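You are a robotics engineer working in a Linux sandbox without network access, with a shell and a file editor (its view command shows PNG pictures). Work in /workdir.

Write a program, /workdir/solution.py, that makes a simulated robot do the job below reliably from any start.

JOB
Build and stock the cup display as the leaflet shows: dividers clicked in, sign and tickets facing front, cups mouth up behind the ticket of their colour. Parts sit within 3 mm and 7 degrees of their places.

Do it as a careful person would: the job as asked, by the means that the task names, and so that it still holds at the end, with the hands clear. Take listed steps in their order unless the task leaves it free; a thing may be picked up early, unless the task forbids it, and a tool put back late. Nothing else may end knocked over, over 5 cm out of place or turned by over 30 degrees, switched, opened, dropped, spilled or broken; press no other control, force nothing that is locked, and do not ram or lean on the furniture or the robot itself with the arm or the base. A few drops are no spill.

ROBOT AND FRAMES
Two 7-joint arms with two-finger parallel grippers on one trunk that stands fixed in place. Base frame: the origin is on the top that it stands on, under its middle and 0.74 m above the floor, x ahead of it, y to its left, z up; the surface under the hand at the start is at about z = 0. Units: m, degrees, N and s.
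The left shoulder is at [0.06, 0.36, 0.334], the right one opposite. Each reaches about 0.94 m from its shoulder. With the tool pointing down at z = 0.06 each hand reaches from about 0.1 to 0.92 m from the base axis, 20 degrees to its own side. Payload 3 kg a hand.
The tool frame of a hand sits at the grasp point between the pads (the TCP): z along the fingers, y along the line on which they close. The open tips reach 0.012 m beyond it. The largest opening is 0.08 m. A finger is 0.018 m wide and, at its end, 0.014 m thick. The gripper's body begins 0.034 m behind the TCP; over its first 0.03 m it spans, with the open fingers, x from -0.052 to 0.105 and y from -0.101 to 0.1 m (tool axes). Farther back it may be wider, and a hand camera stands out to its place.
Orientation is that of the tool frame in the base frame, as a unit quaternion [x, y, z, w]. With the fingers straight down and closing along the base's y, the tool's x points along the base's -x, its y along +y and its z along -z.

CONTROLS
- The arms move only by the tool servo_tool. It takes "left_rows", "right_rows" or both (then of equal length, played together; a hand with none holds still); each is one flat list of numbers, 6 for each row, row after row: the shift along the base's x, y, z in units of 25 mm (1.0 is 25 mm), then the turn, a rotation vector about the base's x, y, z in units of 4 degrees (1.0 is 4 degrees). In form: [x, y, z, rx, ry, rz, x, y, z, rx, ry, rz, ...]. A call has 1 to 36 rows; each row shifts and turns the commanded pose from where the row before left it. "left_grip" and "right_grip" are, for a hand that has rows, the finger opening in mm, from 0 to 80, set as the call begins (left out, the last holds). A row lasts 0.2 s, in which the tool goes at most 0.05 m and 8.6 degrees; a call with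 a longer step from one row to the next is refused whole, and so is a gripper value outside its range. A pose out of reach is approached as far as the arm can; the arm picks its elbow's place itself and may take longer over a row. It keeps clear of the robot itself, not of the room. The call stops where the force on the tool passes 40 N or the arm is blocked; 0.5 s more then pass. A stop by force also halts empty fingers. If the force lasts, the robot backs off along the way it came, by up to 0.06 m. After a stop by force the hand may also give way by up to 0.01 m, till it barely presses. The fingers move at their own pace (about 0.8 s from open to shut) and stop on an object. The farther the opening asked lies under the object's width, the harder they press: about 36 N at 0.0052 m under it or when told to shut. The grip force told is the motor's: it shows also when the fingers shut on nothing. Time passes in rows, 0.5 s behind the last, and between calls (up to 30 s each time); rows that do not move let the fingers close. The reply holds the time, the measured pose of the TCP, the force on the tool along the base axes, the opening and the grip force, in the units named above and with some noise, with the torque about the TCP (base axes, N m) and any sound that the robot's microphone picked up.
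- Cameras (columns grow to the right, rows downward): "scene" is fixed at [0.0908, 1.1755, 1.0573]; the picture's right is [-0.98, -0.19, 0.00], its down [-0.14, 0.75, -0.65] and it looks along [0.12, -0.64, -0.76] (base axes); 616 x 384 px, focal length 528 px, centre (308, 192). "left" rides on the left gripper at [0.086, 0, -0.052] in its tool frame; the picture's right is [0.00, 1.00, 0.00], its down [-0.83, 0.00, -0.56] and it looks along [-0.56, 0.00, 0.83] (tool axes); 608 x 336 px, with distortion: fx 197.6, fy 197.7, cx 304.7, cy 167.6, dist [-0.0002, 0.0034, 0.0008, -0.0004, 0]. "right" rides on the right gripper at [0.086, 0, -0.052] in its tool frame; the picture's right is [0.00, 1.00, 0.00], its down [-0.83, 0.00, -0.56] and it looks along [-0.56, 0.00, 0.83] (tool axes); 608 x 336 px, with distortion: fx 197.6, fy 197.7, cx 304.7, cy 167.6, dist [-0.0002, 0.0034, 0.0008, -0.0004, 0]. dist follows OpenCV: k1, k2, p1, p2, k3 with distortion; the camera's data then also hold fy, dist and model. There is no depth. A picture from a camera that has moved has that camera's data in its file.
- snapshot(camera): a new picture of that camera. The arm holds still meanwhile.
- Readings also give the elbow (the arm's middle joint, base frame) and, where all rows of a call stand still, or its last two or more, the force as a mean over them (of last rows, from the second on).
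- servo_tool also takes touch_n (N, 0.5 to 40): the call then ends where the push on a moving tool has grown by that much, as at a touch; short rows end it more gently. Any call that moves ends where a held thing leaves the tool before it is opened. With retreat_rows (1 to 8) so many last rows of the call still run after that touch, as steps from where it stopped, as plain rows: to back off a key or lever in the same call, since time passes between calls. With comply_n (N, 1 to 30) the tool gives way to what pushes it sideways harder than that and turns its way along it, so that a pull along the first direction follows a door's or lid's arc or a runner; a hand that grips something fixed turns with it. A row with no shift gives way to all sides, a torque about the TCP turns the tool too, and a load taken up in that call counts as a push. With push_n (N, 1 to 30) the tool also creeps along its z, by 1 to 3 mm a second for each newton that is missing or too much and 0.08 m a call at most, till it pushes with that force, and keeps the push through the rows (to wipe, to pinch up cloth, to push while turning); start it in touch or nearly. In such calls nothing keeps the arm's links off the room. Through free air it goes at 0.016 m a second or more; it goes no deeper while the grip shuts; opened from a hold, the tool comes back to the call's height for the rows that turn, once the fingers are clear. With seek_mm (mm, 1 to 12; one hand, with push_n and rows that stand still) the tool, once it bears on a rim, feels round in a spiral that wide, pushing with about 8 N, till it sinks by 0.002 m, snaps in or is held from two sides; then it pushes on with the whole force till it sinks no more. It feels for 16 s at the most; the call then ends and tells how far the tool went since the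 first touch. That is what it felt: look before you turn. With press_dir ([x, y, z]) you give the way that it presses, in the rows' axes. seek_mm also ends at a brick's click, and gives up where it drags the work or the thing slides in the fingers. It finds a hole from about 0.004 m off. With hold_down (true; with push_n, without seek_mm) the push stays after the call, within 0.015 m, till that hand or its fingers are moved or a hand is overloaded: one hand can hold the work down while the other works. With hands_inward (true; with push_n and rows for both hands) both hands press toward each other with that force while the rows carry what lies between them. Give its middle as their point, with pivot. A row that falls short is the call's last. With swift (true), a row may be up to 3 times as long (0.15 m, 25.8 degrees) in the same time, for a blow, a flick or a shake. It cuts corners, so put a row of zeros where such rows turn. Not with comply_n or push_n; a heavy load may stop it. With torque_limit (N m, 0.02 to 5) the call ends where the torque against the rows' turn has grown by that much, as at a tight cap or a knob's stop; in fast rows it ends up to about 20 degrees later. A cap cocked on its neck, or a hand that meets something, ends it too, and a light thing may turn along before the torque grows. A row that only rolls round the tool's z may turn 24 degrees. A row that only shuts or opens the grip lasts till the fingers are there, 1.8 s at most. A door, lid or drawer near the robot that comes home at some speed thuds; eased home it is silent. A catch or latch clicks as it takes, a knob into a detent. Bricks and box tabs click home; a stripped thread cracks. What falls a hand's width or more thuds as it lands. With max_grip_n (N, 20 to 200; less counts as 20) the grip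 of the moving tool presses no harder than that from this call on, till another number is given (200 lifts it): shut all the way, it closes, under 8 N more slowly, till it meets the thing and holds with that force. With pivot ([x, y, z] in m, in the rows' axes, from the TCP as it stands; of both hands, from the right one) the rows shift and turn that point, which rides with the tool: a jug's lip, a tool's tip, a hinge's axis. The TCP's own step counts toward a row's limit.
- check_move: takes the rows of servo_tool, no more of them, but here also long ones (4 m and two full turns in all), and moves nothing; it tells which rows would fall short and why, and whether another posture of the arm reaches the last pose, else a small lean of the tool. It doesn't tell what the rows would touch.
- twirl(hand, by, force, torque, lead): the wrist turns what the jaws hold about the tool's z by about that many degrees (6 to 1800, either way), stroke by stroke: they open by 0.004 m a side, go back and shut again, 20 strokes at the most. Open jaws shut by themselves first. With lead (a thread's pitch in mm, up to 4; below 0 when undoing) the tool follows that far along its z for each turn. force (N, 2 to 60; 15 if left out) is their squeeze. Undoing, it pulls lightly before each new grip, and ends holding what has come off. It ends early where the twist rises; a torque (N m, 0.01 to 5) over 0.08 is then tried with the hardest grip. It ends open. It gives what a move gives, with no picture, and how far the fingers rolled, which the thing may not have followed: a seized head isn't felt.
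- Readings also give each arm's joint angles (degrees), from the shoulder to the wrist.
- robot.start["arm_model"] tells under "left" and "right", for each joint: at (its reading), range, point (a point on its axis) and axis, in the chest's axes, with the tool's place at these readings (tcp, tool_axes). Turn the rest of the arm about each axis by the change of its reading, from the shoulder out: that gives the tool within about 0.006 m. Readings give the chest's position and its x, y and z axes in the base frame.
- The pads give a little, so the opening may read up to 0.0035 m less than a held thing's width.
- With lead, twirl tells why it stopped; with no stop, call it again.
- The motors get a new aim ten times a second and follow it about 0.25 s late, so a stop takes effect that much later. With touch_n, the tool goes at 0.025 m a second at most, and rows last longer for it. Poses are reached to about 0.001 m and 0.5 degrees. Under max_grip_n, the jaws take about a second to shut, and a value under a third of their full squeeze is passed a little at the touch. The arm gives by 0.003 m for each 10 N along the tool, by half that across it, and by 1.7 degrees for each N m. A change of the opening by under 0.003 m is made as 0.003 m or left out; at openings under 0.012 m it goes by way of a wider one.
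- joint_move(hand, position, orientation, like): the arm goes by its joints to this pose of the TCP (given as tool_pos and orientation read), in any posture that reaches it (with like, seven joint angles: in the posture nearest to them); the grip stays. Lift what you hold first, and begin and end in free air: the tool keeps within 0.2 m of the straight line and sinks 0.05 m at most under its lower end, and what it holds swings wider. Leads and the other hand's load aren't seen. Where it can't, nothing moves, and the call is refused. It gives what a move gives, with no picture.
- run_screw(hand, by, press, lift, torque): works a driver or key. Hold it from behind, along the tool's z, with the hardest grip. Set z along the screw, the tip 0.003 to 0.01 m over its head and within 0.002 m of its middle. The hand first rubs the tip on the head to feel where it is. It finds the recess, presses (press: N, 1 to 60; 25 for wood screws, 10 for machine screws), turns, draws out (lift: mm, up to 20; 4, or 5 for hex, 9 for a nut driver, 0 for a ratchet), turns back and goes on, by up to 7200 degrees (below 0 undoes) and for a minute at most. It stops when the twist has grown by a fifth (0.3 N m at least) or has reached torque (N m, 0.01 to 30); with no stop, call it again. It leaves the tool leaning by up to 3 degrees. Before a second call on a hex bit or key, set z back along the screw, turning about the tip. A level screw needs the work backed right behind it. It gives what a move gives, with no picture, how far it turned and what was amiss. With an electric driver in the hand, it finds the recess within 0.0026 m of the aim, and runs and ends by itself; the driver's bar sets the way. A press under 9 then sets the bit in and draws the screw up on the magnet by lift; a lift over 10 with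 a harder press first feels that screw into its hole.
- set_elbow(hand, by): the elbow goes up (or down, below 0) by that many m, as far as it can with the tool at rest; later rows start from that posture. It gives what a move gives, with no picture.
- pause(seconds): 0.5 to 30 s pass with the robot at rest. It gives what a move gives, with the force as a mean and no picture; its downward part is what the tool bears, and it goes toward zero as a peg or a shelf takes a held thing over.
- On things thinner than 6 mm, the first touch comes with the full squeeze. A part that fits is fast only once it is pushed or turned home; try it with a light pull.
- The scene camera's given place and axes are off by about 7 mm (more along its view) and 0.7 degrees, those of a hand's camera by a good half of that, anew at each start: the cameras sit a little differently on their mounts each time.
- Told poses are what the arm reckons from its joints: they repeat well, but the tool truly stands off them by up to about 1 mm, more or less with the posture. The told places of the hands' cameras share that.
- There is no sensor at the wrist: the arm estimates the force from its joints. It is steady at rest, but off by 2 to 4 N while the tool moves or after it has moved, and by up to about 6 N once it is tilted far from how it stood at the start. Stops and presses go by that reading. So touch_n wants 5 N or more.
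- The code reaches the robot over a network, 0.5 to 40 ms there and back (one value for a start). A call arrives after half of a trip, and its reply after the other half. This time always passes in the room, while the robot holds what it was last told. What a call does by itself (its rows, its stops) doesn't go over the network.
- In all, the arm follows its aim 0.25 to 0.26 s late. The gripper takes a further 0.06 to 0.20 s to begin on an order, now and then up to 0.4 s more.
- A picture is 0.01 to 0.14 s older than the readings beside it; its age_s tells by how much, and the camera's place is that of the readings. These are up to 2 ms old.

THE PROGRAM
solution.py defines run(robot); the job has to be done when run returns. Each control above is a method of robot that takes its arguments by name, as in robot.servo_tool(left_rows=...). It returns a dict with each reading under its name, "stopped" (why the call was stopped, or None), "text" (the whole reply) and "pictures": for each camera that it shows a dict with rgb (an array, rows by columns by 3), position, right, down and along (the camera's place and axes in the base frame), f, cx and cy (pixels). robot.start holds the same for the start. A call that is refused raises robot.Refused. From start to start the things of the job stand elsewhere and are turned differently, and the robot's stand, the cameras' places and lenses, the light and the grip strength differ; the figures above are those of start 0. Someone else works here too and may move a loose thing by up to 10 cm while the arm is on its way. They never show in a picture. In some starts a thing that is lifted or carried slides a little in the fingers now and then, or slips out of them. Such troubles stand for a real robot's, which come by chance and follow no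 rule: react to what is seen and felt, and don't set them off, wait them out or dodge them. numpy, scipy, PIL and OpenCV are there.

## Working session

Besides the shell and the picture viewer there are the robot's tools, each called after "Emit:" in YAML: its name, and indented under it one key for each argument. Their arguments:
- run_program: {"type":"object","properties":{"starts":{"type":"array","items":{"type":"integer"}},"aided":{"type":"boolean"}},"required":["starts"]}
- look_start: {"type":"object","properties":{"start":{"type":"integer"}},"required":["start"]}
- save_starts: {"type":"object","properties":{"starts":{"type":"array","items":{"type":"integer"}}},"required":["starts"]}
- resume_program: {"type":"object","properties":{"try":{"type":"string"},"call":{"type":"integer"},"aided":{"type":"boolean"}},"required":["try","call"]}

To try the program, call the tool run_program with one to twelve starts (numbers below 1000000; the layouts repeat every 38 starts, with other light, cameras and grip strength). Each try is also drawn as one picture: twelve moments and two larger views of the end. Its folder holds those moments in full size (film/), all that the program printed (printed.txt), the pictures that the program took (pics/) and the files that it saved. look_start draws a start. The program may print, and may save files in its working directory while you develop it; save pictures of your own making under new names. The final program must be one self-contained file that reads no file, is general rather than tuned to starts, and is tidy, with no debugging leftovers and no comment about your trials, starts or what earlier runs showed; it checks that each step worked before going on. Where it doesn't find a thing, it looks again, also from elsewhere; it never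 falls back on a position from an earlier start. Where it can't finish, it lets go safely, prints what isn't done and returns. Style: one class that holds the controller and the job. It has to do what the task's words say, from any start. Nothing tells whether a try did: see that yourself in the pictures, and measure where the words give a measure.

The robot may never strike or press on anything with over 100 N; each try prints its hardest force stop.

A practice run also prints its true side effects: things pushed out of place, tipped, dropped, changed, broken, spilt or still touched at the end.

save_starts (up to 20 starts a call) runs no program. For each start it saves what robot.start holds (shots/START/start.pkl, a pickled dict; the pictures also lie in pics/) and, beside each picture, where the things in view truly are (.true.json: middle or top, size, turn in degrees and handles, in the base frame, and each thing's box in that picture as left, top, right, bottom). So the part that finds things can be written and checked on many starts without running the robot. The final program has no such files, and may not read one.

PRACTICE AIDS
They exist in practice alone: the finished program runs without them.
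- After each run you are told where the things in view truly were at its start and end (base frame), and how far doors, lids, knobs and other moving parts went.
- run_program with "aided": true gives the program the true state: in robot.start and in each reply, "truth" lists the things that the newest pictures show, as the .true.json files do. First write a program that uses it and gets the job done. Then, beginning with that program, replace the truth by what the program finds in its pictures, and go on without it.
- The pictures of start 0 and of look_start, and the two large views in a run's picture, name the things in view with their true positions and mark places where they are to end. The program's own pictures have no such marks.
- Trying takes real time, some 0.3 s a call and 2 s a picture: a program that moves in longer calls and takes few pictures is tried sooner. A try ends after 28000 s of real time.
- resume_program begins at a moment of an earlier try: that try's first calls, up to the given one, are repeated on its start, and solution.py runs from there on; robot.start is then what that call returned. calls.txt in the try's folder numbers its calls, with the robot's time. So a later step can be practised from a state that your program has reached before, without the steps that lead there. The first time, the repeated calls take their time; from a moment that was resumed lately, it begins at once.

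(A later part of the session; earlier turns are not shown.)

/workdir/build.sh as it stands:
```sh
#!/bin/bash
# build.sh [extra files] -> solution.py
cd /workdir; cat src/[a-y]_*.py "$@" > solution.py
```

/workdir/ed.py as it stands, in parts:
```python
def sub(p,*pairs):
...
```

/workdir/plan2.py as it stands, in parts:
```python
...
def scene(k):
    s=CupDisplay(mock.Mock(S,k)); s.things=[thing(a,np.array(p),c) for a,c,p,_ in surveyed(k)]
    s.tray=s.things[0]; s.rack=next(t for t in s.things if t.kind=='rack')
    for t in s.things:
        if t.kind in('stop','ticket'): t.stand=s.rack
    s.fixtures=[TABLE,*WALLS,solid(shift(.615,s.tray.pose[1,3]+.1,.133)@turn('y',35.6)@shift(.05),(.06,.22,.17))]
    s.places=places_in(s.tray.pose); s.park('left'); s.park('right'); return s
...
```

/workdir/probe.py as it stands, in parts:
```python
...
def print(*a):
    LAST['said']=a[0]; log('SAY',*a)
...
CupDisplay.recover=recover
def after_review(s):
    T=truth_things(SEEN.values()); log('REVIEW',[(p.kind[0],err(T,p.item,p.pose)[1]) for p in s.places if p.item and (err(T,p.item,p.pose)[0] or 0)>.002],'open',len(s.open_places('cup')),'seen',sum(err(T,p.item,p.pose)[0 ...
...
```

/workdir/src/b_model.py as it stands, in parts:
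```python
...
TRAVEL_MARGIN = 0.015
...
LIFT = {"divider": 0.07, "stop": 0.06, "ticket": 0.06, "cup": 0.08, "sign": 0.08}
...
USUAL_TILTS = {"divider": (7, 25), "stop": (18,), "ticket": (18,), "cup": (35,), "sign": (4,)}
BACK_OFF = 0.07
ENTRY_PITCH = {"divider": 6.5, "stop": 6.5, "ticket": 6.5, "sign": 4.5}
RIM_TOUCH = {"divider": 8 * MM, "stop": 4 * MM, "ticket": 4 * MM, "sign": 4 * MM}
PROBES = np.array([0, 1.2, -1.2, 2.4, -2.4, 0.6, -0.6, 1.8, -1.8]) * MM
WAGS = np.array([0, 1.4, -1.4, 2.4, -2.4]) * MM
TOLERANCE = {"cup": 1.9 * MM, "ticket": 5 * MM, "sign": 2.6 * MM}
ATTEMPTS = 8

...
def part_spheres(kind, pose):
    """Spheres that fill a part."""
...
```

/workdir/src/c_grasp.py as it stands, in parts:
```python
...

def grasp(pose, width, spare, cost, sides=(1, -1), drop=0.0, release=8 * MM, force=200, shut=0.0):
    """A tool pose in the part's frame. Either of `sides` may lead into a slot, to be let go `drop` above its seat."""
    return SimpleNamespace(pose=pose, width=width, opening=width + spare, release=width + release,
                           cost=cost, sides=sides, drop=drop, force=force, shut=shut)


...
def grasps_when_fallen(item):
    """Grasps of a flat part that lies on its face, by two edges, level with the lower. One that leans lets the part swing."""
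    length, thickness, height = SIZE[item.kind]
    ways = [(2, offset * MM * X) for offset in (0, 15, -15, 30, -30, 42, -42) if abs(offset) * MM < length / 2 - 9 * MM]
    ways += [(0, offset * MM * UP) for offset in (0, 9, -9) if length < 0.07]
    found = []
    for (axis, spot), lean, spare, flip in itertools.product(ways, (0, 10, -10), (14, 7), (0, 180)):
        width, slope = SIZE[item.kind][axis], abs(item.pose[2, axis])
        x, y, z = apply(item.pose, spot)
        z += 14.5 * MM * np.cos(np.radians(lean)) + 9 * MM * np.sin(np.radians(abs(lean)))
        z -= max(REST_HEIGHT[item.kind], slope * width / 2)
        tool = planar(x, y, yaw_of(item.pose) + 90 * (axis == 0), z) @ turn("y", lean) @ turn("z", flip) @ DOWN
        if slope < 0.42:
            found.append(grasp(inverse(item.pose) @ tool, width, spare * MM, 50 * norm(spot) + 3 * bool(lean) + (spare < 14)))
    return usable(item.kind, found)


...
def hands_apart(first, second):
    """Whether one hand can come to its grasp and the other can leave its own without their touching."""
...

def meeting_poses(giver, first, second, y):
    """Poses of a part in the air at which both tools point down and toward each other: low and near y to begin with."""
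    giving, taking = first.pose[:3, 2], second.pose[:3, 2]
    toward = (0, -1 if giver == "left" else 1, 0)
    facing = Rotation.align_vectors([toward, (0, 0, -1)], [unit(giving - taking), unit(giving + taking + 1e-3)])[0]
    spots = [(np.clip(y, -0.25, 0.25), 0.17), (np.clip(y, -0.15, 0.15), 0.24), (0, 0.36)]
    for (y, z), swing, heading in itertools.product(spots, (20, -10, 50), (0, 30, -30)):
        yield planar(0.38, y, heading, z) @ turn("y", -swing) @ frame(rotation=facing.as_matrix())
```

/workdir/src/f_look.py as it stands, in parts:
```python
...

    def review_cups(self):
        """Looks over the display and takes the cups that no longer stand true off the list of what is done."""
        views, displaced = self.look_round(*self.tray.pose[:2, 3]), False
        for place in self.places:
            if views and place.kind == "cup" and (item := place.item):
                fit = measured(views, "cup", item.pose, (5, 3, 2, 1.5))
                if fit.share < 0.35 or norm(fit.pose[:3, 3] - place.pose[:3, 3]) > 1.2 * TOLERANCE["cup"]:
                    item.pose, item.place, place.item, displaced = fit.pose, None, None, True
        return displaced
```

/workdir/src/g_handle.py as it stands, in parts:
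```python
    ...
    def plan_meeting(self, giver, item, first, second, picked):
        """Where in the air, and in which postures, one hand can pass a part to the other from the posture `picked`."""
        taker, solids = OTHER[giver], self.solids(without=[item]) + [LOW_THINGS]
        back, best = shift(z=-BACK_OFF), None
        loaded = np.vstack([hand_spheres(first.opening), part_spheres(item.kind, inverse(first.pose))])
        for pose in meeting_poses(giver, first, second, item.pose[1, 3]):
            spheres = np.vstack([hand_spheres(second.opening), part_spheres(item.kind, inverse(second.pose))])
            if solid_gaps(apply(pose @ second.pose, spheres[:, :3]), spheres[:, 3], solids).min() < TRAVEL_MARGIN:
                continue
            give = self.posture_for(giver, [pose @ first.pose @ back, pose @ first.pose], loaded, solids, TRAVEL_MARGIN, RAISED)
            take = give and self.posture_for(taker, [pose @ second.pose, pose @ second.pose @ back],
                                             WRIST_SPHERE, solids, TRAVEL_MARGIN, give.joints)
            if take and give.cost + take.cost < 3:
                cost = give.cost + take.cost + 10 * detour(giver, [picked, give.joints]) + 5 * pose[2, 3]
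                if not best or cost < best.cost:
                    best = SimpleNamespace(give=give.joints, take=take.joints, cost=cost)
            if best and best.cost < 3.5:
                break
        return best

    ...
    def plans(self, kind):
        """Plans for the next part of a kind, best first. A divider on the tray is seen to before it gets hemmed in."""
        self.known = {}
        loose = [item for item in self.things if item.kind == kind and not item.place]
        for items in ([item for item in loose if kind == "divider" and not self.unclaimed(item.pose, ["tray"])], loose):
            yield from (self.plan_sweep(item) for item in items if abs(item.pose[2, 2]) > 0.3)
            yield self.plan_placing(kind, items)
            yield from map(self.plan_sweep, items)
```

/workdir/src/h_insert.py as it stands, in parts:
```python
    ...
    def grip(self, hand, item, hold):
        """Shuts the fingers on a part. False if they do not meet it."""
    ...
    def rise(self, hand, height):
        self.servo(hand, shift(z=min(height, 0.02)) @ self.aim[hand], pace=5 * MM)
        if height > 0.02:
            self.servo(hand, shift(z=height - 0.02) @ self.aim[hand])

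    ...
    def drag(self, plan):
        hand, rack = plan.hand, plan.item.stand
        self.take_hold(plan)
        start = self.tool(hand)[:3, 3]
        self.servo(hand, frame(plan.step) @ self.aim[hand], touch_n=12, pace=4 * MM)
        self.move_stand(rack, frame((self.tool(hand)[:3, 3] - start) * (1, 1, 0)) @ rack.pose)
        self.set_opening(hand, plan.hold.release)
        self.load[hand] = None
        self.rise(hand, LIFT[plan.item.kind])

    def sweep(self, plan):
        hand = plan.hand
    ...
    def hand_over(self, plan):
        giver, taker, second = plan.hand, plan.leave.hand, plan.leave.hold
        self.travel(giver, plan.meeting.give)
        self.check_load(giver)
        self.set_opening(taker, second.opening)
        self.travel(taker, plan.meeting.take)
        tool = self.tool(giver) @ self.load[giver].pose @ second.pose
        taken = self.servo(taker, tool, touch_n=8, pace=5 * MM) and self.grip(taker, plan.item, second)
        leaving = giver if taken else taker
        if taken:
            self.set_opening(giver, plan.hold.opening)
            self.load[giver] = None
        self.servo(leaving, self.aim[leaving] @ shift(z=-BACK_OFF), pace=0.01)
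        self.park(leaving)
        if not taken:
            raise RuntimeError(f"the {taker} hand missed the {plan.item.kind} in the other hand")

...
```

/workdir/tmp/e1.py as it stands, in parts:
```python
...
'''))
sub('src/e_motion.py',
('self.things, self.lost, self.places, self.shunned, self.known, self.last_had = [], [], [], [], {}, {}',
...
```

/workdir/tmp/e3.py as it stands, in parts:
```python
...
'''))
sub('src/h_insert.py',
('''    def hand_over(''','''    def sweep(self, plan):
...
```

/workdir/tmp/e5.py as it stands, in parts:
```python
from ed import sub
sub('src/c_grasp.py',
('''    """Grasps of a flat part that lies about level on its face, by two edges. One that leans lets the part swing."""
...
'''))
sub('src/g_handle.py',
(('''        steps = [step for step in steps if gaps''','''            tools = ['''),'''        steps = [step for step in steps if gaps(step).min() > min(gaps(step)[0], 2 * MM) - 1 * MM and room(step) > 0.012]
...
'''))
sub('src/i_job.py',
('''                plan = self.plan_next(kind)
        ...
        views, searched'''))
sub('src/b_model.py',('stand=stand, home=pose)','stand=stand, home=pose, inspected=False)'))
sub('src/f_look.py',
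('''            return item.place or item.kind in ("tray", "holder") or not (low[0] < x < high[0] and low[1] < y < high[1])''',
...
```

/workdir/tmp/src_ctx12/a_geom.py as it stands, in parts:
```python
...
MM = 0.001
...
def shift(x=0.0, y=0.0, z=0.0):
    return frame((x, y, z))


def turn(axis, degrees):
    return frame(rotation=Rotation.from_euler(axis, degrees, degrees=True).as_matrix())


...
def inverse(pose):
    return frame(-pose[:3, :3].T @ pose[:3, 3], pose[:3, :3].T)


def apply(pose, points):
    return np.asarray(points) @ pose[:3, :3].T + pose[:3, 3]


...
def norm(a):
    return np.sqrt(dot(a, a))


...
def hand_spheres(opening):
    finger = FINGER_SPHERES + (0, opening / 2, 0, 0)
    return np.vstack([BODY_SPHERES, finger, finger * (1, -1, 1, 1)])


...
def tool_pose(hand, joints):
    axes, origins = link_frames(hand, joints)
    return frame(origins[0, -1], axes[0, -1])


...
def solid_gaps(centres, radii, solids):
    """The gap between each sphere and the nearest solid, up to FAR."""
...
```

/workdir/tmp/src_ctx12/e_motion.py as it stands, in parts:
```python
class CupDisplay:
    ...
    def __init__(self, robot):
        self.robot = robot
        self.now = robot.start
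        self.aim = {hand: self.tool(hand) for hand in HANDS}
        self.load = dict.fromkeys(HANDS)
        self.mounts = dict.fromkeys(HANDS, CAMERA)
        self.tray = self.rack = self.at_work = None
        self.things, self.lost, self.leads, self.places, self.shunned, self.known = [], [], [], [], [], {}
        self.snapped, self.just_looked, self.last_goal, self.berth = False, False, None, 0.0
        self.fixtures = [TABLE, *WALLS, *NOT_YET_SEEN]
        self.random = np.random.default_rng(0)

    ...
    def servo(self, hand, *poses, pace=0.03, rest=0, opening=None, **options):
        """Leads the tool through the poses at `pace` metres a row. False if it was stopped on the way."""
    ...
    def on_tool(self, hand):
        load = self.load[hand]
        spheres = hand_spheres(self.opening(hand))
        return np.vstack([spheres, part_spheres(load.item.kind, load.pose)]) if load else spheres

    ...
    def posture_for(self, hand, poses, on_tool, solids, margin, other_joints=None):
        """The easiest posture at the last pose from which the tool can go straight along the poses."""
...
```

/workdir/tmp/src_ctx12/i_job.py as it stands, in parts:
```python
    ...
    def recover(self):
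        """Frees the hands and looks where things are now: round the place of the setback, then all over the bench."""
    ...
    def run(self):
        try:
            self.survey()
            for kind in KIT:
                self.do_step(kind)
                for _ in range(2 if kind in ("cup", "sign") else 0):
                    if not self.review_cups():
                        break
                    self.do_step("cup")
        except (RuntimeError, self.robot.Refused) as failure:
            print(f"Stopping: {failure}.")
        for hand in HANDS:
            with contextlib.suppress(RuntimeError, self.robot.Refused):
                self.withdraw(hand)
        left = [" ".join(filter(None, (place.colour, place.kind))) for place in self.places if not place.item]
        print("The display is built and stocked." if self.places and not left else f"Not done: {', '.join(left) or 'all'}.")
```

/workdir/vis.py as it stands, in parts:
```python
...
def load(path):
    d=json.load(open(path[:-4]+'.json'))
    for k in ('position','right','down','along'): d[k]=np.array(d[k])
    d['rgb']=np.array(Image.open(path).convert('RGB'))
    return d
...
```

```bash
cd /workdir; rm -rf tmp/src_ctx13; cp -r src tmp/src_ctx13; python3 - <<'EOF'
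from ed import sub
sub('src/c_grasp.py',
('''def grasp(pose, width, spare, cost, sides=(1, -1), drop=0.0, release=8 * MM, force=200, shut=0.0):''',
 '''def grasp(pose, width, spare, cost, sides=(1, -1), drop=0.0, release=8 * MM, force=200, shut=0.0, sag=0.0):'''),
('''cost=cost, sides=sides, drop=drop, force=force, shut=shut)
''','''cost=cost, sides=sides, drop=drop, force=force, shut=shut, sag=sag)


def held_spheres(kind, hold, pose):
    """Spheres that fill a part at a pose in the tool frame, and the room into which it may swing between the pads."""
    return np.vstack([part_spheres(kind, turn("y", angle) @ pose) for angle in {0, hold.sag}])
'''),
('''        if slope < 0.42:
            found.append(grasp(inverse(item.pose) @ tool, width, spare * MM, 50 * norm(spot) + 3 * bool(lean) + (spare < 14)))
''','''        cost, sag = 50 * norm(spot) + 3 * bool(lean) + (spare < 14), -SAG * (inverse(tool) @ item.pose)[0, 3]
        if slope < 0.42:
            found.append(grasp(inverse(item.pose) @ tool, width, spare * MM, cost, sag=sag * (norm(spot) > 0.01)))
'''),
('''def meeting_poses(''','''def sidesteps(first, second):
    """How far to the side the taking fingers come in, at the first go and the second, to allow for a part that has sagged."""
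    if first.shut:
        return [np.eye(4)]
    away = np.sign(first.pose[:3, 2] @ second.pose[:3, 1])
    sagged = inverse(second.pose) @ first.pose @ turn("y", first.sag / 2) @ inverse(first.pose) @ second.pose
    usual = np.clip(away * sagged[1, 3], 0, second.opening / 2 - 9 * MM)
    return [shift(y=away * aside) for aside in (usual, usual + 22 * MM)]


def meeting_poses('''))
sub('src/b_model.py',('''BACK_OFF = 0.07
''','''BACK_OFF = 0.07
SAG = 0.9 / MM  # degrees by which a part held by its edges swings down, for its distance from the pads
'''),
('''TOLERANCE = {"cup": 1.9 * MM, "ticket": 5 * MM, "sign": 2.6 * MM}
''','''TOLERANCE = {"cup": 1.8 * MM, "ticket": 5 * MM, "sign": 2.6 * MM}
REVIEW_AFTER = {"cup": 2.3 * MM, "sign": 3 * MM}
'''))
sub('src/e_motion.py',('''np.vstack([spheres, part_spheres(load.item.kind, load.pose)]) if load''','''np.vstack([spheres, held_spheres(load.item.kind, load.hold, load.pose)]) if load'''),
('''        self.snapped, self.just_looked, self.last_goal, self.berth = False, False, None, 0.0
''','''        self.snapped = self.just_looked = self.fumbled = False
        self.last_goal, self.berth = None, 0.0
'''))
sub('src/g_handle.py',
(('''        loaded = np.vstack([hand_spheres(first.opening), part_spheres''','''            give = self.posture_for(giver'''),
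'''        loaded = np.vstack([hand_spheres(first.opening), held_spheres(item.kind, first, inverse(first.pose))])
        spheres = hand_spheres(second.opening)
        for pose in meeting_poses(giver, first, second, item.pose[1, 3]):
            centres = np.array([apply(pose @ second.pose @ aside, spheres[:, :3]) for aside in (np.eye(4), *sidesteps(first, second))])
            if solid_gaps(centres, spheres[:, 3], solids).min() < TRAVEL_MARGIN:
                continue
'''),
('''for item in items if abs(item.pose[2, 2]) > 0.3)''','''for item in items if abs(item.pose[2, 2]) > 0.3 or self.fumbled)'''))
sub('src/h_insert.py',
('''        taken = self.servo(taker, tool, touch_n=8, pace=5 * MM) and self.grip(taker, plan.item, second)
''','''        for aside in sidesteps(plan.hold, second):
            self.servo(taker, tool @ aside @ shift(z=-0.05), pace=0.01)
            if reached := self.servo(taker, tool @ aside, touch_n=8, pace=5 * MM):
                break
            self.servo(taker, self.aim[taker] @ shift(z=-0.02), pace=0.01)
        taken = reached and self.servo(taker, tool, pace=5 * MM) and self.grip(taker, plan.item, second)
'''),
('''        if not taken:
            raise''','''        self.fumbled = not taken
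        if not taken:
            raise'''),
('''        self.rise(hand, LIFT[plan.item.kind])
        self.recover()''','''        self.rise(hand, LIFT[plan.item.kind])
        self.fumbled = False
        self.recover()'''))
sub('src/f_look.py',('def review_cups(self):','def review_cups(self, limit):'),('> 1.2 * TOLERANCE["cup"]:','> limit:'))
sub('src/i_job.py',('''                for _ in range(2 if kind in ("cup", "sign") else 0):
                    if not self.review_cups():''','''                for _ in range(2 if kind in REVIEW_AFTER else 0):
                    if not self.review_cups(REVIEW_AFTER[kind]):'''))
EOF
cat ed.py; sed -n '/def plan_meeting/,/return best/p' src/g_handle.py; sed -n '/def hand_over/,/missed the/p' src/h_insert.py
```

```text
def sub(p,*pairs):
    p='/workdir/'+p; s=open(p).read()
    for a,b in pairs:
        if isinstance(a,tuple):
            i=s.index(a[0]); j=s.index(a[1],i) if a[1] else len(s); s=s[:i]+b+s[j:]
        else:
            assert s.count(a)==1,(p,a,s.count(a)); s=s.replace(a,b)
    open(p,'w').write(s)
    def plan_meeting(self, giver, item, first, second, picked):
        """Where in the air, and in which postures, one hand can pass a part to the other from the posture `picked`."""
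        taker, solids = OTHER[giver], self.solids(without=[item]) + [LOW_THINGS]
        back, best = shift(z=-BACK_OFF), None
        loaded = np.vstack([hand_spheres(first.opening), held_spheres(item.kind, first, inverse(first.pose))])
        spheres = hand_spheres(second.opening)
        for pose in meeting_poses(giver, first, second, item.pose[1, 3]):
            centres = np.array([apply(pose @ second.pose @ aside, spheres[:, :3]) for aside in (np.eye(4), *sidesteps(first, second))])
            if solid_gaps(centres, spheres[:, 3], solids).min() < TRAVEL_MARGIN:
                continue
            give = self.posture_for(giver, [pose @ first.pose @ back, pose @ first.pose], loaded, solids, TRAVEL_MARGIN, RAISED)
            take = give and self.posture_for(taker, [pose @ second.pose, pose @ second.pose @ back],
                                             WRIST_SPHERE, solids, TRAVEL_MARGIN, give.joints)
            if take and give.cost + take.cost < 3:
                cost = give.cost + take.cost + 10 * detour(giver, [picked, give.joints]) + 5 * pose[2, 3]
                if not best or cost < best.cost:
                    best = SimpleNamespace(give=give.joints, take=take.joints, cost=cost)
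            if best and best.cost < 3.5:
                break
        return best
    def hand_over(self, plan):
        giver, taker, second = plan.hand, plan.leave.hand, plan.leave.hold
        self.travel(giver, plan.meeting.give)
        self.check_load(giver)
        self.set_opening(taker, second.opening)
        self.travel(taker, plan.meeting.take)
        tool = self.tool(giver) @ self.load[giver].pose @ second.pose
        for aside in sidesteps(plan.hold, second):
            self.servo(taker, tool @ aside @ shift(z=-0.05), pace=0.01)
            if reached := self.servo(taker, tool @ aside, touch_n=8, pace=5 * MM):
                break
            self.servo(taker, self.aim[taker] @ shift(z=-0.02), pace=0.01)
        taken = reached and self.servo(taker, tool, pace=5 * MM) and self.grip(taker, plan.item, second)
        leaving = giver if taken else taker
        if taken:
            self.set_opening(giver, plan.hold.opening)
            self.load[giver] = None
        self.servo(leaving, self.aim[leaving] @ shift(z=-BACK_OFF), pace=0.01)
        self.park(leaving)
        self.fumbled = not taken
        if not taken:
            raise RuntimeError(f"the {taker} hand missed the {plan.item.kind} in the other hand")
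```

```bash
cd /workdir; python3 - <<'EOF'
from ed import sub
sub('src/c_grasp.py',('sag=sag * (norm(spot) > 0.01)))','sag=sag))'))
EOF
cat tmp/cfg.py; cat slips.py | head -40; ./build.sh dev.py; cat > hy.py <<'EOF'
from plan2 import *
for k in [int(a) for a in sys.argv[1:]]:
    try: s=scene(k)
    except TypeError: print(k,'no scene'); continue
    t0=time.time(); o=[]
    while any(t.kind=='divider' and not t.place for t in s.things) and len(o)<8:
        p=next(filter(None,s.plans('divider')),None)
        if not p or not p.hold: o.append('SWEEP' if p else 'FAIL'); break
        if p.meeting:
            a,b=p.hold,p.leave.hold; ss=sidesteps(a,b)
            ok=[hands_apart(a,SimpleNamespace(**{**vars(b),'pose':b.pose@x})) for x in ss]
            o.append(f"H{a.pose[0,3]*1e3:.0f}>{b.pose[0,3]*1e3:.0f} op{b.opening*1e3:.0f} sag{a.sag:.0f} aside{[round(x[1,3]*1e3) for x in ss]} {'' if all(ok) else ok} z{tool_pose(p.hand,p.meeting.give)[2,3]:.2f}")
        p.item.pose=p.leave.end
        if any(p.place is q for q in s.places): p.place.item=p.item; p.item.place=p.place
        else: o.append('stand')
    print(k,o,'t',round(time.time()-t0),flush=True)
EOF
(timeout 550 python3 hy.py 12 1 3 7 19 26 32 5 22 0 2 4 6 8 9 10 11 13 14 > tmp/hy1.txt 2>&1 &  timeout 550 python3 hy.py 15 16 17 18 20 21 23 24 25 27 28 29 30 31 33 34 35 36 37 > tmp/hy2.txt 2>&1; wait); cat tmp/hy1.txt tmp/hy2.txt
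```

```text
ONLY=['cup']; CHANCE['cup']=0; LIMIT=900
LIMIT=1900; RNG=None; PLAN={}; CHANCE={'divider':.3,'stop':.35,'ticket':.45,'cup':.15,'sign':.3}; MODES=['lift','lift','carry','carry','carry']; ONLY=None; COOL=1
def lose(s,h):
    L=s.load[h]; log('   SLIP',L.item.kind,PLAN.pop('mode'),mm((s.tool(h)@L.pose)[:3,3]))
    _servo(s,h,rest=3,opening=L.hold.width+4*MM); _servo(s,h,rest=2,opening=L.hold.width+10*MM)
    L.hold=copy.copy(L.hold); L.hold.width=.2; s.check_load(h)
_pick=CupDisplay.pick
def pick(s,p):
    PLAN.clear(); k=p.item.kind
    if RNG.random()<CHANCE[k] and not getattr(s,'cool',0): PLAN['mode']=RNG.choice(MODES); s.cool=COOL
    else: s.cool=max(getattr(s,'cool',0)-1,0)
    if PLAN.get('mode')=='lift':
        s.take_hold(p); s.rise(p.hand,RNG.uniform(.03,LIFT[k])); lose(s,p.hand)
    _pick(s,p)
    if PLAN.get('mode')=='edge':
        for _ in range(40):
            x,y=RNG.uniform(-.06,.06),RNG.uniform(.12,.15)
            P=s.tray.pose@planar(x,y,RNG.uniform(-40,40),.125)@shift(*-p.item.pose[:3,3])@p.item.pose
            if s.go_to(p.hand,P@p.hold.pose): lose(s,p.hand)
        PLAN.clear()
CupDisplay.pick=pick
_travel=CupDisplay.travel
def travel(s,h,goal):
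    if PLAN.get('mode')=='carry' and s.load[h]:
        way=[s.joints(h)]+s.short_route(h,goal); i=RNG.integers(len(way)-1); _travel(s,h,way[i]+RNG.uniform(.1,1)*(way[i+1]-way[i])); lose(s,h)
    _travel(s,h,goal)
CupDisplay.travel=travel
_step=CupDisplay.do_step
def do_step(s,kind):
    if not ONLY or kind in ONLY: _step(s,kind)
CupDisplay.do_step=do_step
_run=run
def run(robot):
    global RNG
    RNG=np.random.default_rng(int(abs(robot.start['left_tool_pos'][1])*1e4)+int(robot.start['pictures']['left']['f']*100)); _run(robot)
12 ['H0>40 op78 sag-0 aside[0, 22]  z0.25', 'H-30>40 op62 sag27 aside[16, 38]  z0.24'] t 1
1 ['H0>-40 op78 sag-0 aside[0, -22]  z0.18', 'stand'] t 20
3 ['H-42>15 op78 sag-38 aside[18, 40]  z0.18'] t 3
7 [] t 2
19 ['H0>40 op78 sag-0 aside[0, 22]  z0.18'] t 8
26 [] t 10
32 ['H-15>40 op34 sag14 aside[6, 28]  z0.17'] t 8
5 [] t 9
22 [] t 7
0 [] t 11
2 [] t 13
4 [] t 1
6 ['H0>-40 op78 sag-0 aside[0, -22]  z0.25'] t 1
8 [] t 8
9 [] t 9
10 [] t 9
11 [] t 8
13 [] t 0
14 [] t 2
15 [] t 9
16 [] t 12
17 [] t 10
18 no scene
20 [] t 6
21 no scene
23 no scene
24 [] t 7
25 ['H0>-40 op78 sag-0 aside[0, -22]  z0.18', 'stand'] t 23
27 ['H0>-40 op78 sag-0 aside[0, -22]  z0.25'] t 3
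28 [] t 1
29 [] t 1
30 [] t 11
31 [] t 14
33 ['H0>-40 op78 sag-0 aside[0, -22]  z0.37'] t 1
34 [] t 11
35 [] t 0
36 [] t 4
37 [] t 0
```

```bash
cd /workdir; cat src/a_geom.py; cat z_run.py; ./build.sh z_run.py; python3 - <<'EOF'
import ast,re,collections
src=open('/workdir/solution.py').read(); t=ast.parse(src)
names=[n.name for n in ast.walk(t) if isinstance(n,(ast.FunctionDef,ast.ClassDef))]
for n in t.body:
    if isinstance(n,ast.Assign):
        names+= [x.id for tg in n.targets for x in ast.walk(tg) if isinstance(x,ast.Name)]
    if isinstance(n,(ast.Import,ast.ImportFrom)): names+=[(a.asname or a.name) for a in n.names]
print([n for n in set(names) if len(re.findall(r'\b'+n+r'\b',src))<2])
attrs=collections.Counter(re.findall(r'self\.(\w+)',src)); print([a for a,c in attrs.items() if c<2 and 'def '+a not in src])
print(max(map(len,src.splitlines())),sum(len(l)>120 for l in src.splitlines()),len(src.splitlines()))
EOF
```

```text
"""Builds and stocks the paper cup display with two arms and their hand cameras.

Poses are 4 x 4 matrices in the base frame, lengths are in metres. A flat part's own frame has
x along its length, y out of its printed face and z up.
"""
import contextlib
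import copy
import functools
import itertools
from types import SimpleNamespace

import cv2
import numpy as np
from scipy import fft, ndimage
from scipy.spatial.transform import Rotation

MM = 0.001
FAR = 0.03
HANDS = ("left", "right")
OTHER = {"left": "right", "right": "left"}


# ---------------------------------------------------------------- poses

def frame(position=(0, 0, 0), rotation=np.eye(3)):
    pose = np.eye(4)
    pose[:3, :3], pose[:3, 3] = rotation, position
    return pose


def shift(x=0.0, y=0.0, z=0.0):
    return frame((x, y, z))


def turn(axis, degrees):
    return frame(rotation=Rotation.from_euler(axis, degrees, degrees=True).as_matrix())


def planar(x, y, yaw, z=0.0):
    return shift(x, y, z) @ turn("z", yaw)


def yaw_of(pose):
    return np.degrees(np.arctan2(pose[1, 0], pose[0, 0]))


def inverse(pose):
    return frame(-pose[:3, :3].T @ pose[:3, 3], pose[:3, :3].T)


def apply(pose, points):
    return np.asarray(points) @ pose[:3, :3].T + pose[:3, 3]


def step_between(start, end):
    """The shift and the rotation vector (degrees) that lead from one pose to another."""
    spin = Rotation.from_matrix(end[:3, :3] @ start[:3, :3].T).as_rotvec(degrees=True)
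    return end[:3, 3] - start[:3, 3], spin


def nudged(pose, change):
    """The pose shifted and turned (radians) along its own axes."""
    return pose @ frame(change[:3], Rotation.from_rotvec(change[3:6]).as_matrix())


def dot(a, b):
    return (a * b).sum(-1)


def cross(a, b):
    return a[..., (1, 2, 0)] * b[..., (2, 0, 1)] - a[..., (2, 0, 1)] * b[..., (1, 2, 0)]


def norm(a):
    return np.sqrt(dot(a, a))


def unit(a):
    return a / np.maximum(norm(a), 1e-12)[..., None]


X, Y, UP = np.eye(3)
DOWN = turn("y", 180)
FLIPS = [np.eye(4), *(turn(axis, 180) for axis in "xyz")]


# ---------------------------------------------------------------- the arms

# Modified Denavit-Hartenberg rows (a, d, twist in quarter turns) of the right arm, which the left mirrors.
LINKS = ((0, 0.333, 0), (0, 0, -1), (0, 0.316, 1), (0.0825, 0, 1),
         (-0.0825, 0.384, -1), (0, 0, 1), (0.088, 0, 1), (0, 0.207, 0))
ARM_BASE = np.array([0.06, -0.36, 0.001])
MIRROR = {"right": np.ones(3), "left": np.array([1.0, -1.0, 1.0])}
HAND_MOUNT = np.radians(225)
READING_SIGN = np.array([1, 1, 1, -1, 1, -1, 1])
READING_ZERO = np.array([0, 0, 0, 0, 0, 180, 45])
JOINT_LOW = np.radians([-164, -99, -164, -174, -164, 1, -164])
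JOINT_HIGH = np.radians([164, 99, 164, -6, 164, 213, 164])
JOINT_LEVER = np.array([0.8, 0.8, 0.5, 0.5, 0.25, 0.25, 0.15])
RAISED = np.radians([0, -25, 0, -115, 0, 90, 45])

# Spheres that fill the links: link, centre in its frame, radius.
LINK_SPHERES = np.array([
    (0, 0, -.08, 0, .06), (0, 0, -.03, 0, .06), (0, 0, 0, -.12, .06), (0, 0, 0, -.17, .06),
    (0, 0, -.025, -.07, .06), (1, 0, 0, .03, .06), (1, 0, 0, .08, .06), (1, 0, -.12, 0, .06),
    (1, 0, -.17, 0, .06), (1, 0, -.07, .025, .06), (2, 0, 0, -.06, .05), (2, 0, 0, -.1, .06),
    (2, .08, .06, 0, .055), (2, .08, .02, 0, .055), (2, .04, .03, -.035, .055), (3, 0, 0, .02, .055),
    (3, 0, 0, .06, .055), (3, -.08, .095, 0, .06), (3, -.08, .06, 0, .055), (3, -.04, .035, .03, .055),
    (4, 0, .055, 0, .052), (4, 0, .075, 0, .052), (4, 0, 0, -.22, .06), (4, 0, .05, -.18, .05),
    (4, 0, .075, -.14, .035), (4, 0, .082, -.11, .033), (4, 0, .087, -.08, .033), (4, 0, .09, -.05, .035),
    (5, 0, 0, 0, .055), (5, .088, .035, 0, .05), (5, .088, -.01, 0, .05), (5, .045, 0, 0, .05),
    (6, 0, 0, .08, .048), (6, .045, .045, .083, .028)])
SPHERE_LINK = LINK_SPHERES[:, 0].astype(int)

# Spheres that fill the gripper's body, its side box and the camera: centre in the tool frame, radius.
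BODY_SPHERES = np.array(
    [(0, y, z, .021) for y in np.linspace(-.081, .081, 9) for z in (-.055, -.082)]
    + [(x, y, -.044, .010) for y in np.linspace(-.088, .088, 13) for x in (-.008, .008)]
    + [(-.040, y, z, .014) for y in np.linspace(-.034, .034, 5) for z in (-.049, -.066)]
    + [(x, y, -.045, .006) for x in (-.014, .014) for y in (-.096, .096)]
    + [(-.048, y, -.043, .005) for y in (-.039, .039)]
    + [(.090, y, -.058, .021) for y in (-.004, .004)]
    + [(0, 0, -.09, .033), (.04, 0, -.077, .012), (.06, 0, -.069, .012)])
WRIST_SPHERE = np.array([(0, 0, -.12, .01)])

# Spheres that fill one finger, measured from its pad.
FINGER_SPHERES = np.array(
    [(x, y, .008, .004) for x in (-.005, .005) for y in (.004, .010)]
    + [(x, y, z, r) for x in (-.002, .002) for y, z, r in (
        (.007, .002, .007), (.007, -.004, .007), (.0105, -.014, .008), (.014, -.022, .009), (.018, -.03, .01))])


def hand_spheres(opening):
    finger = FINGER_SPHERES + (0, opening / 2, 0, 0)
    return np.vstack([BODY_SPHERES, finger, finger * (1, -1, 1, 1)])


LINK_OFFSETS = np.array([turn("x", 90 * twist) @ shift(a, 0, d) for a, d, twist in LINKS])


def link_frames(hand, joints):
    """Axes and origins of the seven links and the tool for each row of joint angles."""
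    angles = np.c_[np.atleast_2d(joints), np.full(np.size(joints) // 7, -HAND_MOUNT)].T[..., None]
    cos, sin, mirror = np.cos(angles), np.sin(angles), MIRROR[hand]
    poses = np.repeat(LINK_OFFSETS[:, None], angles.shape[1], 1)
    x, y = LINK_OFFSETS[:, None, :, 0], LINK_OFFSETS[:, None, :, 1]
    poses[..., 0], poses[..., 1] = cos * x + sin * y, cos * y - sin * x
    for link in range(1, 8):
        poses[link] = poses[link - 1] @ poses[link]
    poses = poses.swapaxes(0, 1)
    axes = poses[..., :3, :3] * mirror[:, None]
    axes[:, -1] *= mirror
    return axes, (poses[..., :3, 3] + ARM_BASE) * mirror


def tool_pose(hand, joints):
    axes, origins = link_frames(hand, joints)
    return frame(origins[0, -1], axes[0, -1])


def arm_spheres(hand, joints, on_tool):
    """Centres (posture, sphere, 3) and radii of the links' spheres and of those riding on the tool."""
    axes, origins = link_frames(hand, joints)
    links = origins[:, SPHERE_LINK] + np.einsum("nkij,kj->nki", axes[:, SPHERE_LINK], LINK_SPHERES[:, 1:4])
    riding = origins[:, -1:] + on_tool[:, :3] @ axes[:, -1].transpose(0, 2, 1)
    return np.concatenate([links, riding], 1), np.r_[LINK_SPHERES[:, 4], on_tool[:, 3]]


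def tool_track(hand, way):
    """The places that the tool passes when the joints go straight from each posture to the next."""
    return link_frames(hand, np.linspace(way[:-1], way[1:], 13, axis=1).reshape(-1, 7))[1][:, -1]


def detour(hand, way):
    """How far the tool strays from the straight line between the first and the last of some postures."""
    track = tool_track(hand, way)
    line = np.linspace(track[0], track[-1], 40)
    return norm(track[:, None] - line).min(1).max()


def limit_gap(joints):
    return np.minimum(joints - JOINT_LOW, JOINT_HIGH - joints).min(-1)


def postures(hand, pose, count=140):
    """Joint angles that reach the tool pose, solved in closed form for a range of last joint angles."""
    mirror = MIRROR[hand]
    position, axes = pose[:3, 3] * mirror, pose[:3, :3] * mirror[:, None] * mirror
    q7 = np.linspace(JOINT_LOW[6], JOINT_HIGH[6], count)
    roll = (q7 - HAND_MOUNT)[:, None]
    x6, y6 = np.cos(roll) * axes[:, 0] - np.sin(roll) * axes[:, 1], -axes[:, 2]
    y5 = -cross(x6, y6)
    to_shoulder = ARM_BASE + (0, 0, 0.333) - position - 0.207 * y6 + 0.088 * x6
    upper, fore = np.hypot(0.316, 0.0825), np.hypot(0.384, 0.0825)
    along_x, along_y = dot(to_shoulder, x6), dot(to_shoulder, y6)
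    with np.errstate(invalid="ignore"):
        q4 = np.arccos((upper ** 2 + fore ** 2 - dot(to_shoulder, to_shoulder)) / (2 * upper * fore))
        q4 -= np.pi + np.arctan2(0.0825, 0.316) + np.arctan2(0.0825, 0.384)
        c4, s4 = np.cos(q4), np.sin(q4)
        side = np.sign(0.0825 - 0.0825 * c4 - 0.316 * s4)
        spread = np.arccos((0.0825 * s4 - 0.316 * c4 - 0.384) / np.hypot(along_x, along_y))
    found = []
    for wrist, shoulder in itertools.product((1, -1), repeat=2):
        q6 = (np.arctan2(along_x, along_y) + wrist * spread + 0.5) % (2 * np.pi) - 0.5
        c6, s6 = np.cos(q6)[:, None], np.sin(q6)[:, None]
        x5, z5 = c6 * x6 - s6 * y6, s6 * x6 + c6 * y6
        q5 = np.arctan2(-dot(to_shoulder, y5) * side, dot(to_shoulder, x5) * side)
        x4 = np.cos(q5)[:, None] * x5 - np.sin(q5)[:, None] * y5
        x3, z3 = c4[:, None] * x4 - s4[:, None] * z5, s4[:, None] * x4 + c4[:, None] * z5
        q2 = shoulder * np.arccos(np.clip(z3[:, 2], -1, 1))
        q1 = np.arctan2(shoulder * z3[:, 1], shoulder * z3[:, 0])
        z2 = np.stack([-np.sin(q1), np.cos(q1), 0 * q1], 1)
        q3 = np.arctan2(dot(x3, z2), dot(x3, cross(z2, z3)))
        found.append(np.stack([q1, q2, q3, q4, q5, q6, q7], 1))
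    found = np.vstack(found)
    return found[limit_gap(found) > 0.02]


def follow(hand, joints, goal, steps=2):
    """Where each posture ends when its tool goes straight to the goal, and whether it gets there."""
    joints = np.array(joints, ndmin=2)
    sign = MIRROR[hand][1]
    for left in [*range(steps, 0, -1), 1, 1]:
        axes, origins = link_frames(hand, joints)
        spin = cross(axes[:, -1].swapaxes(1, 2), goal[:3, :3].T).sum(1) / 2
        error = np.hstack([goal[:3, 3] - origins[:, -1], 0.3 * spin])
        pivots = sign * axes[:, :7, :, 2]
        jacobian = np.concatenate([cross(pivots, origins[:, -1:] - origins[:, :7]), 0.3 * pivots], 2)
        damped = jacobian.transpose(0, 2, 1) @ jacobian + 1e-4 * np.eye(6)
        joints = joints + (jacobian @ np.linalg.solve(damped, error[..., None] / left))[..., 0]
    return joints, norm(error) < 0.5 * MM


# ---------------------------------------------------------------- distances

def solid(pose, half, rounding=0.0):
    """A box whose upright edges may be rounded, as one row of numbers that ends with its bounds."""
    extent = np.abs(pose[:3, :3]) @ half
    return np.r_[inverse(pose)[:3].ravel(), half, rounding, pose[:3, 3] - extent, pose[:3, 3] + extent]


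def post(x, y, bottom, top, radius):
    return solid(shift(x, y, (bottom + top) / 2), (radius, radius, (top - bottom) / 2), radius)


def solid_gaps(centres, radii, solids):
    """The gap between each sphere and the nearest solid, up to FAR."""
    solids, flat = np.asarray(solids), centres.reshape(-1, 3)
    sizes = np.broadcast_to(radii, centres.shape[:-1]).ravel()
    near = np.ones((len(flat), len(solids)), bool)
    for axis in range(3):
        along = flat[:, axis, None]
        near &= (along + (sizes + FAR)[:, None] > solids[:, 16 + axis])
        near &= (along - (sizes + FAR)[:, None] < solids[:, 19 + axis])
    sphere, which = np.nonzero(near)
    rows = solids[which]
    to_local, rounding = rows[:, :12].reshape(-1, 3, 4), rows[:, 15]
    local = np.einsum("nij,nj->ni", to_local[..., :3], flat[sphere]) + to_local[..., 3]
    x, y, z = (np.abs(local) - rows[:, 12:15]).T
    x, y = x + rounding, y + rounding
    level = np.hypot(np.maximum(x, 0), np.maximum(y, 0)) + np.minimum(np.maximum(x, y), 0) - rounding
    distance = np.hypot(np.maximum(level, 0), np.maximum(z, 0)) + np.minimum(np.maximum(level, z), 0)
    gaps = np.full(len(flat), FAR)
    np.minimum.at(gaps, sphere, distance - sizes[sphere])
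    return gaps.reshape(centres.shape[:-1])


def sphere_gaps(centres, radii, others, other_radii):
    """The least gap between two sets of spheres, for each posture."""
    centres, others = centres.astype(np.float32), others.astype(np.float32)
    squares = dot(centres, centres)[..., None] + dot(others, others)[..., None, :]
    squares -= 2 * centres @ np.swapaxes(others, -1, -2)
    gaps = np.sqrt(np.maximum(squares, 0)) - (radii[:, None] + other_radii).astype(np.float32)
    return gaps.min((-1, -2), initial=FAR)



def run(robot):
    CupDisplay(robot).run()
['__init__']
[]
135 43 2013
```

```bash
cd /workdir; sed -i 's/^wrap(.review_cups.,after_review,lambda s:SEEN.clear())/wrap("review_cups",after_review,lambda s,*a:SEEN.clear())/; s/^def after_review(s):/def after_review(s,*a):/' probe.py; grep -n "review" probe.py | cut -c1-120; ./build.sh dev.py probe.py; python3 -c "import solution"
```

```text
55:def after_review(s,*a):
57:wrap("review_cups",after_review,lambda s,*a:SEEN.clear())
```

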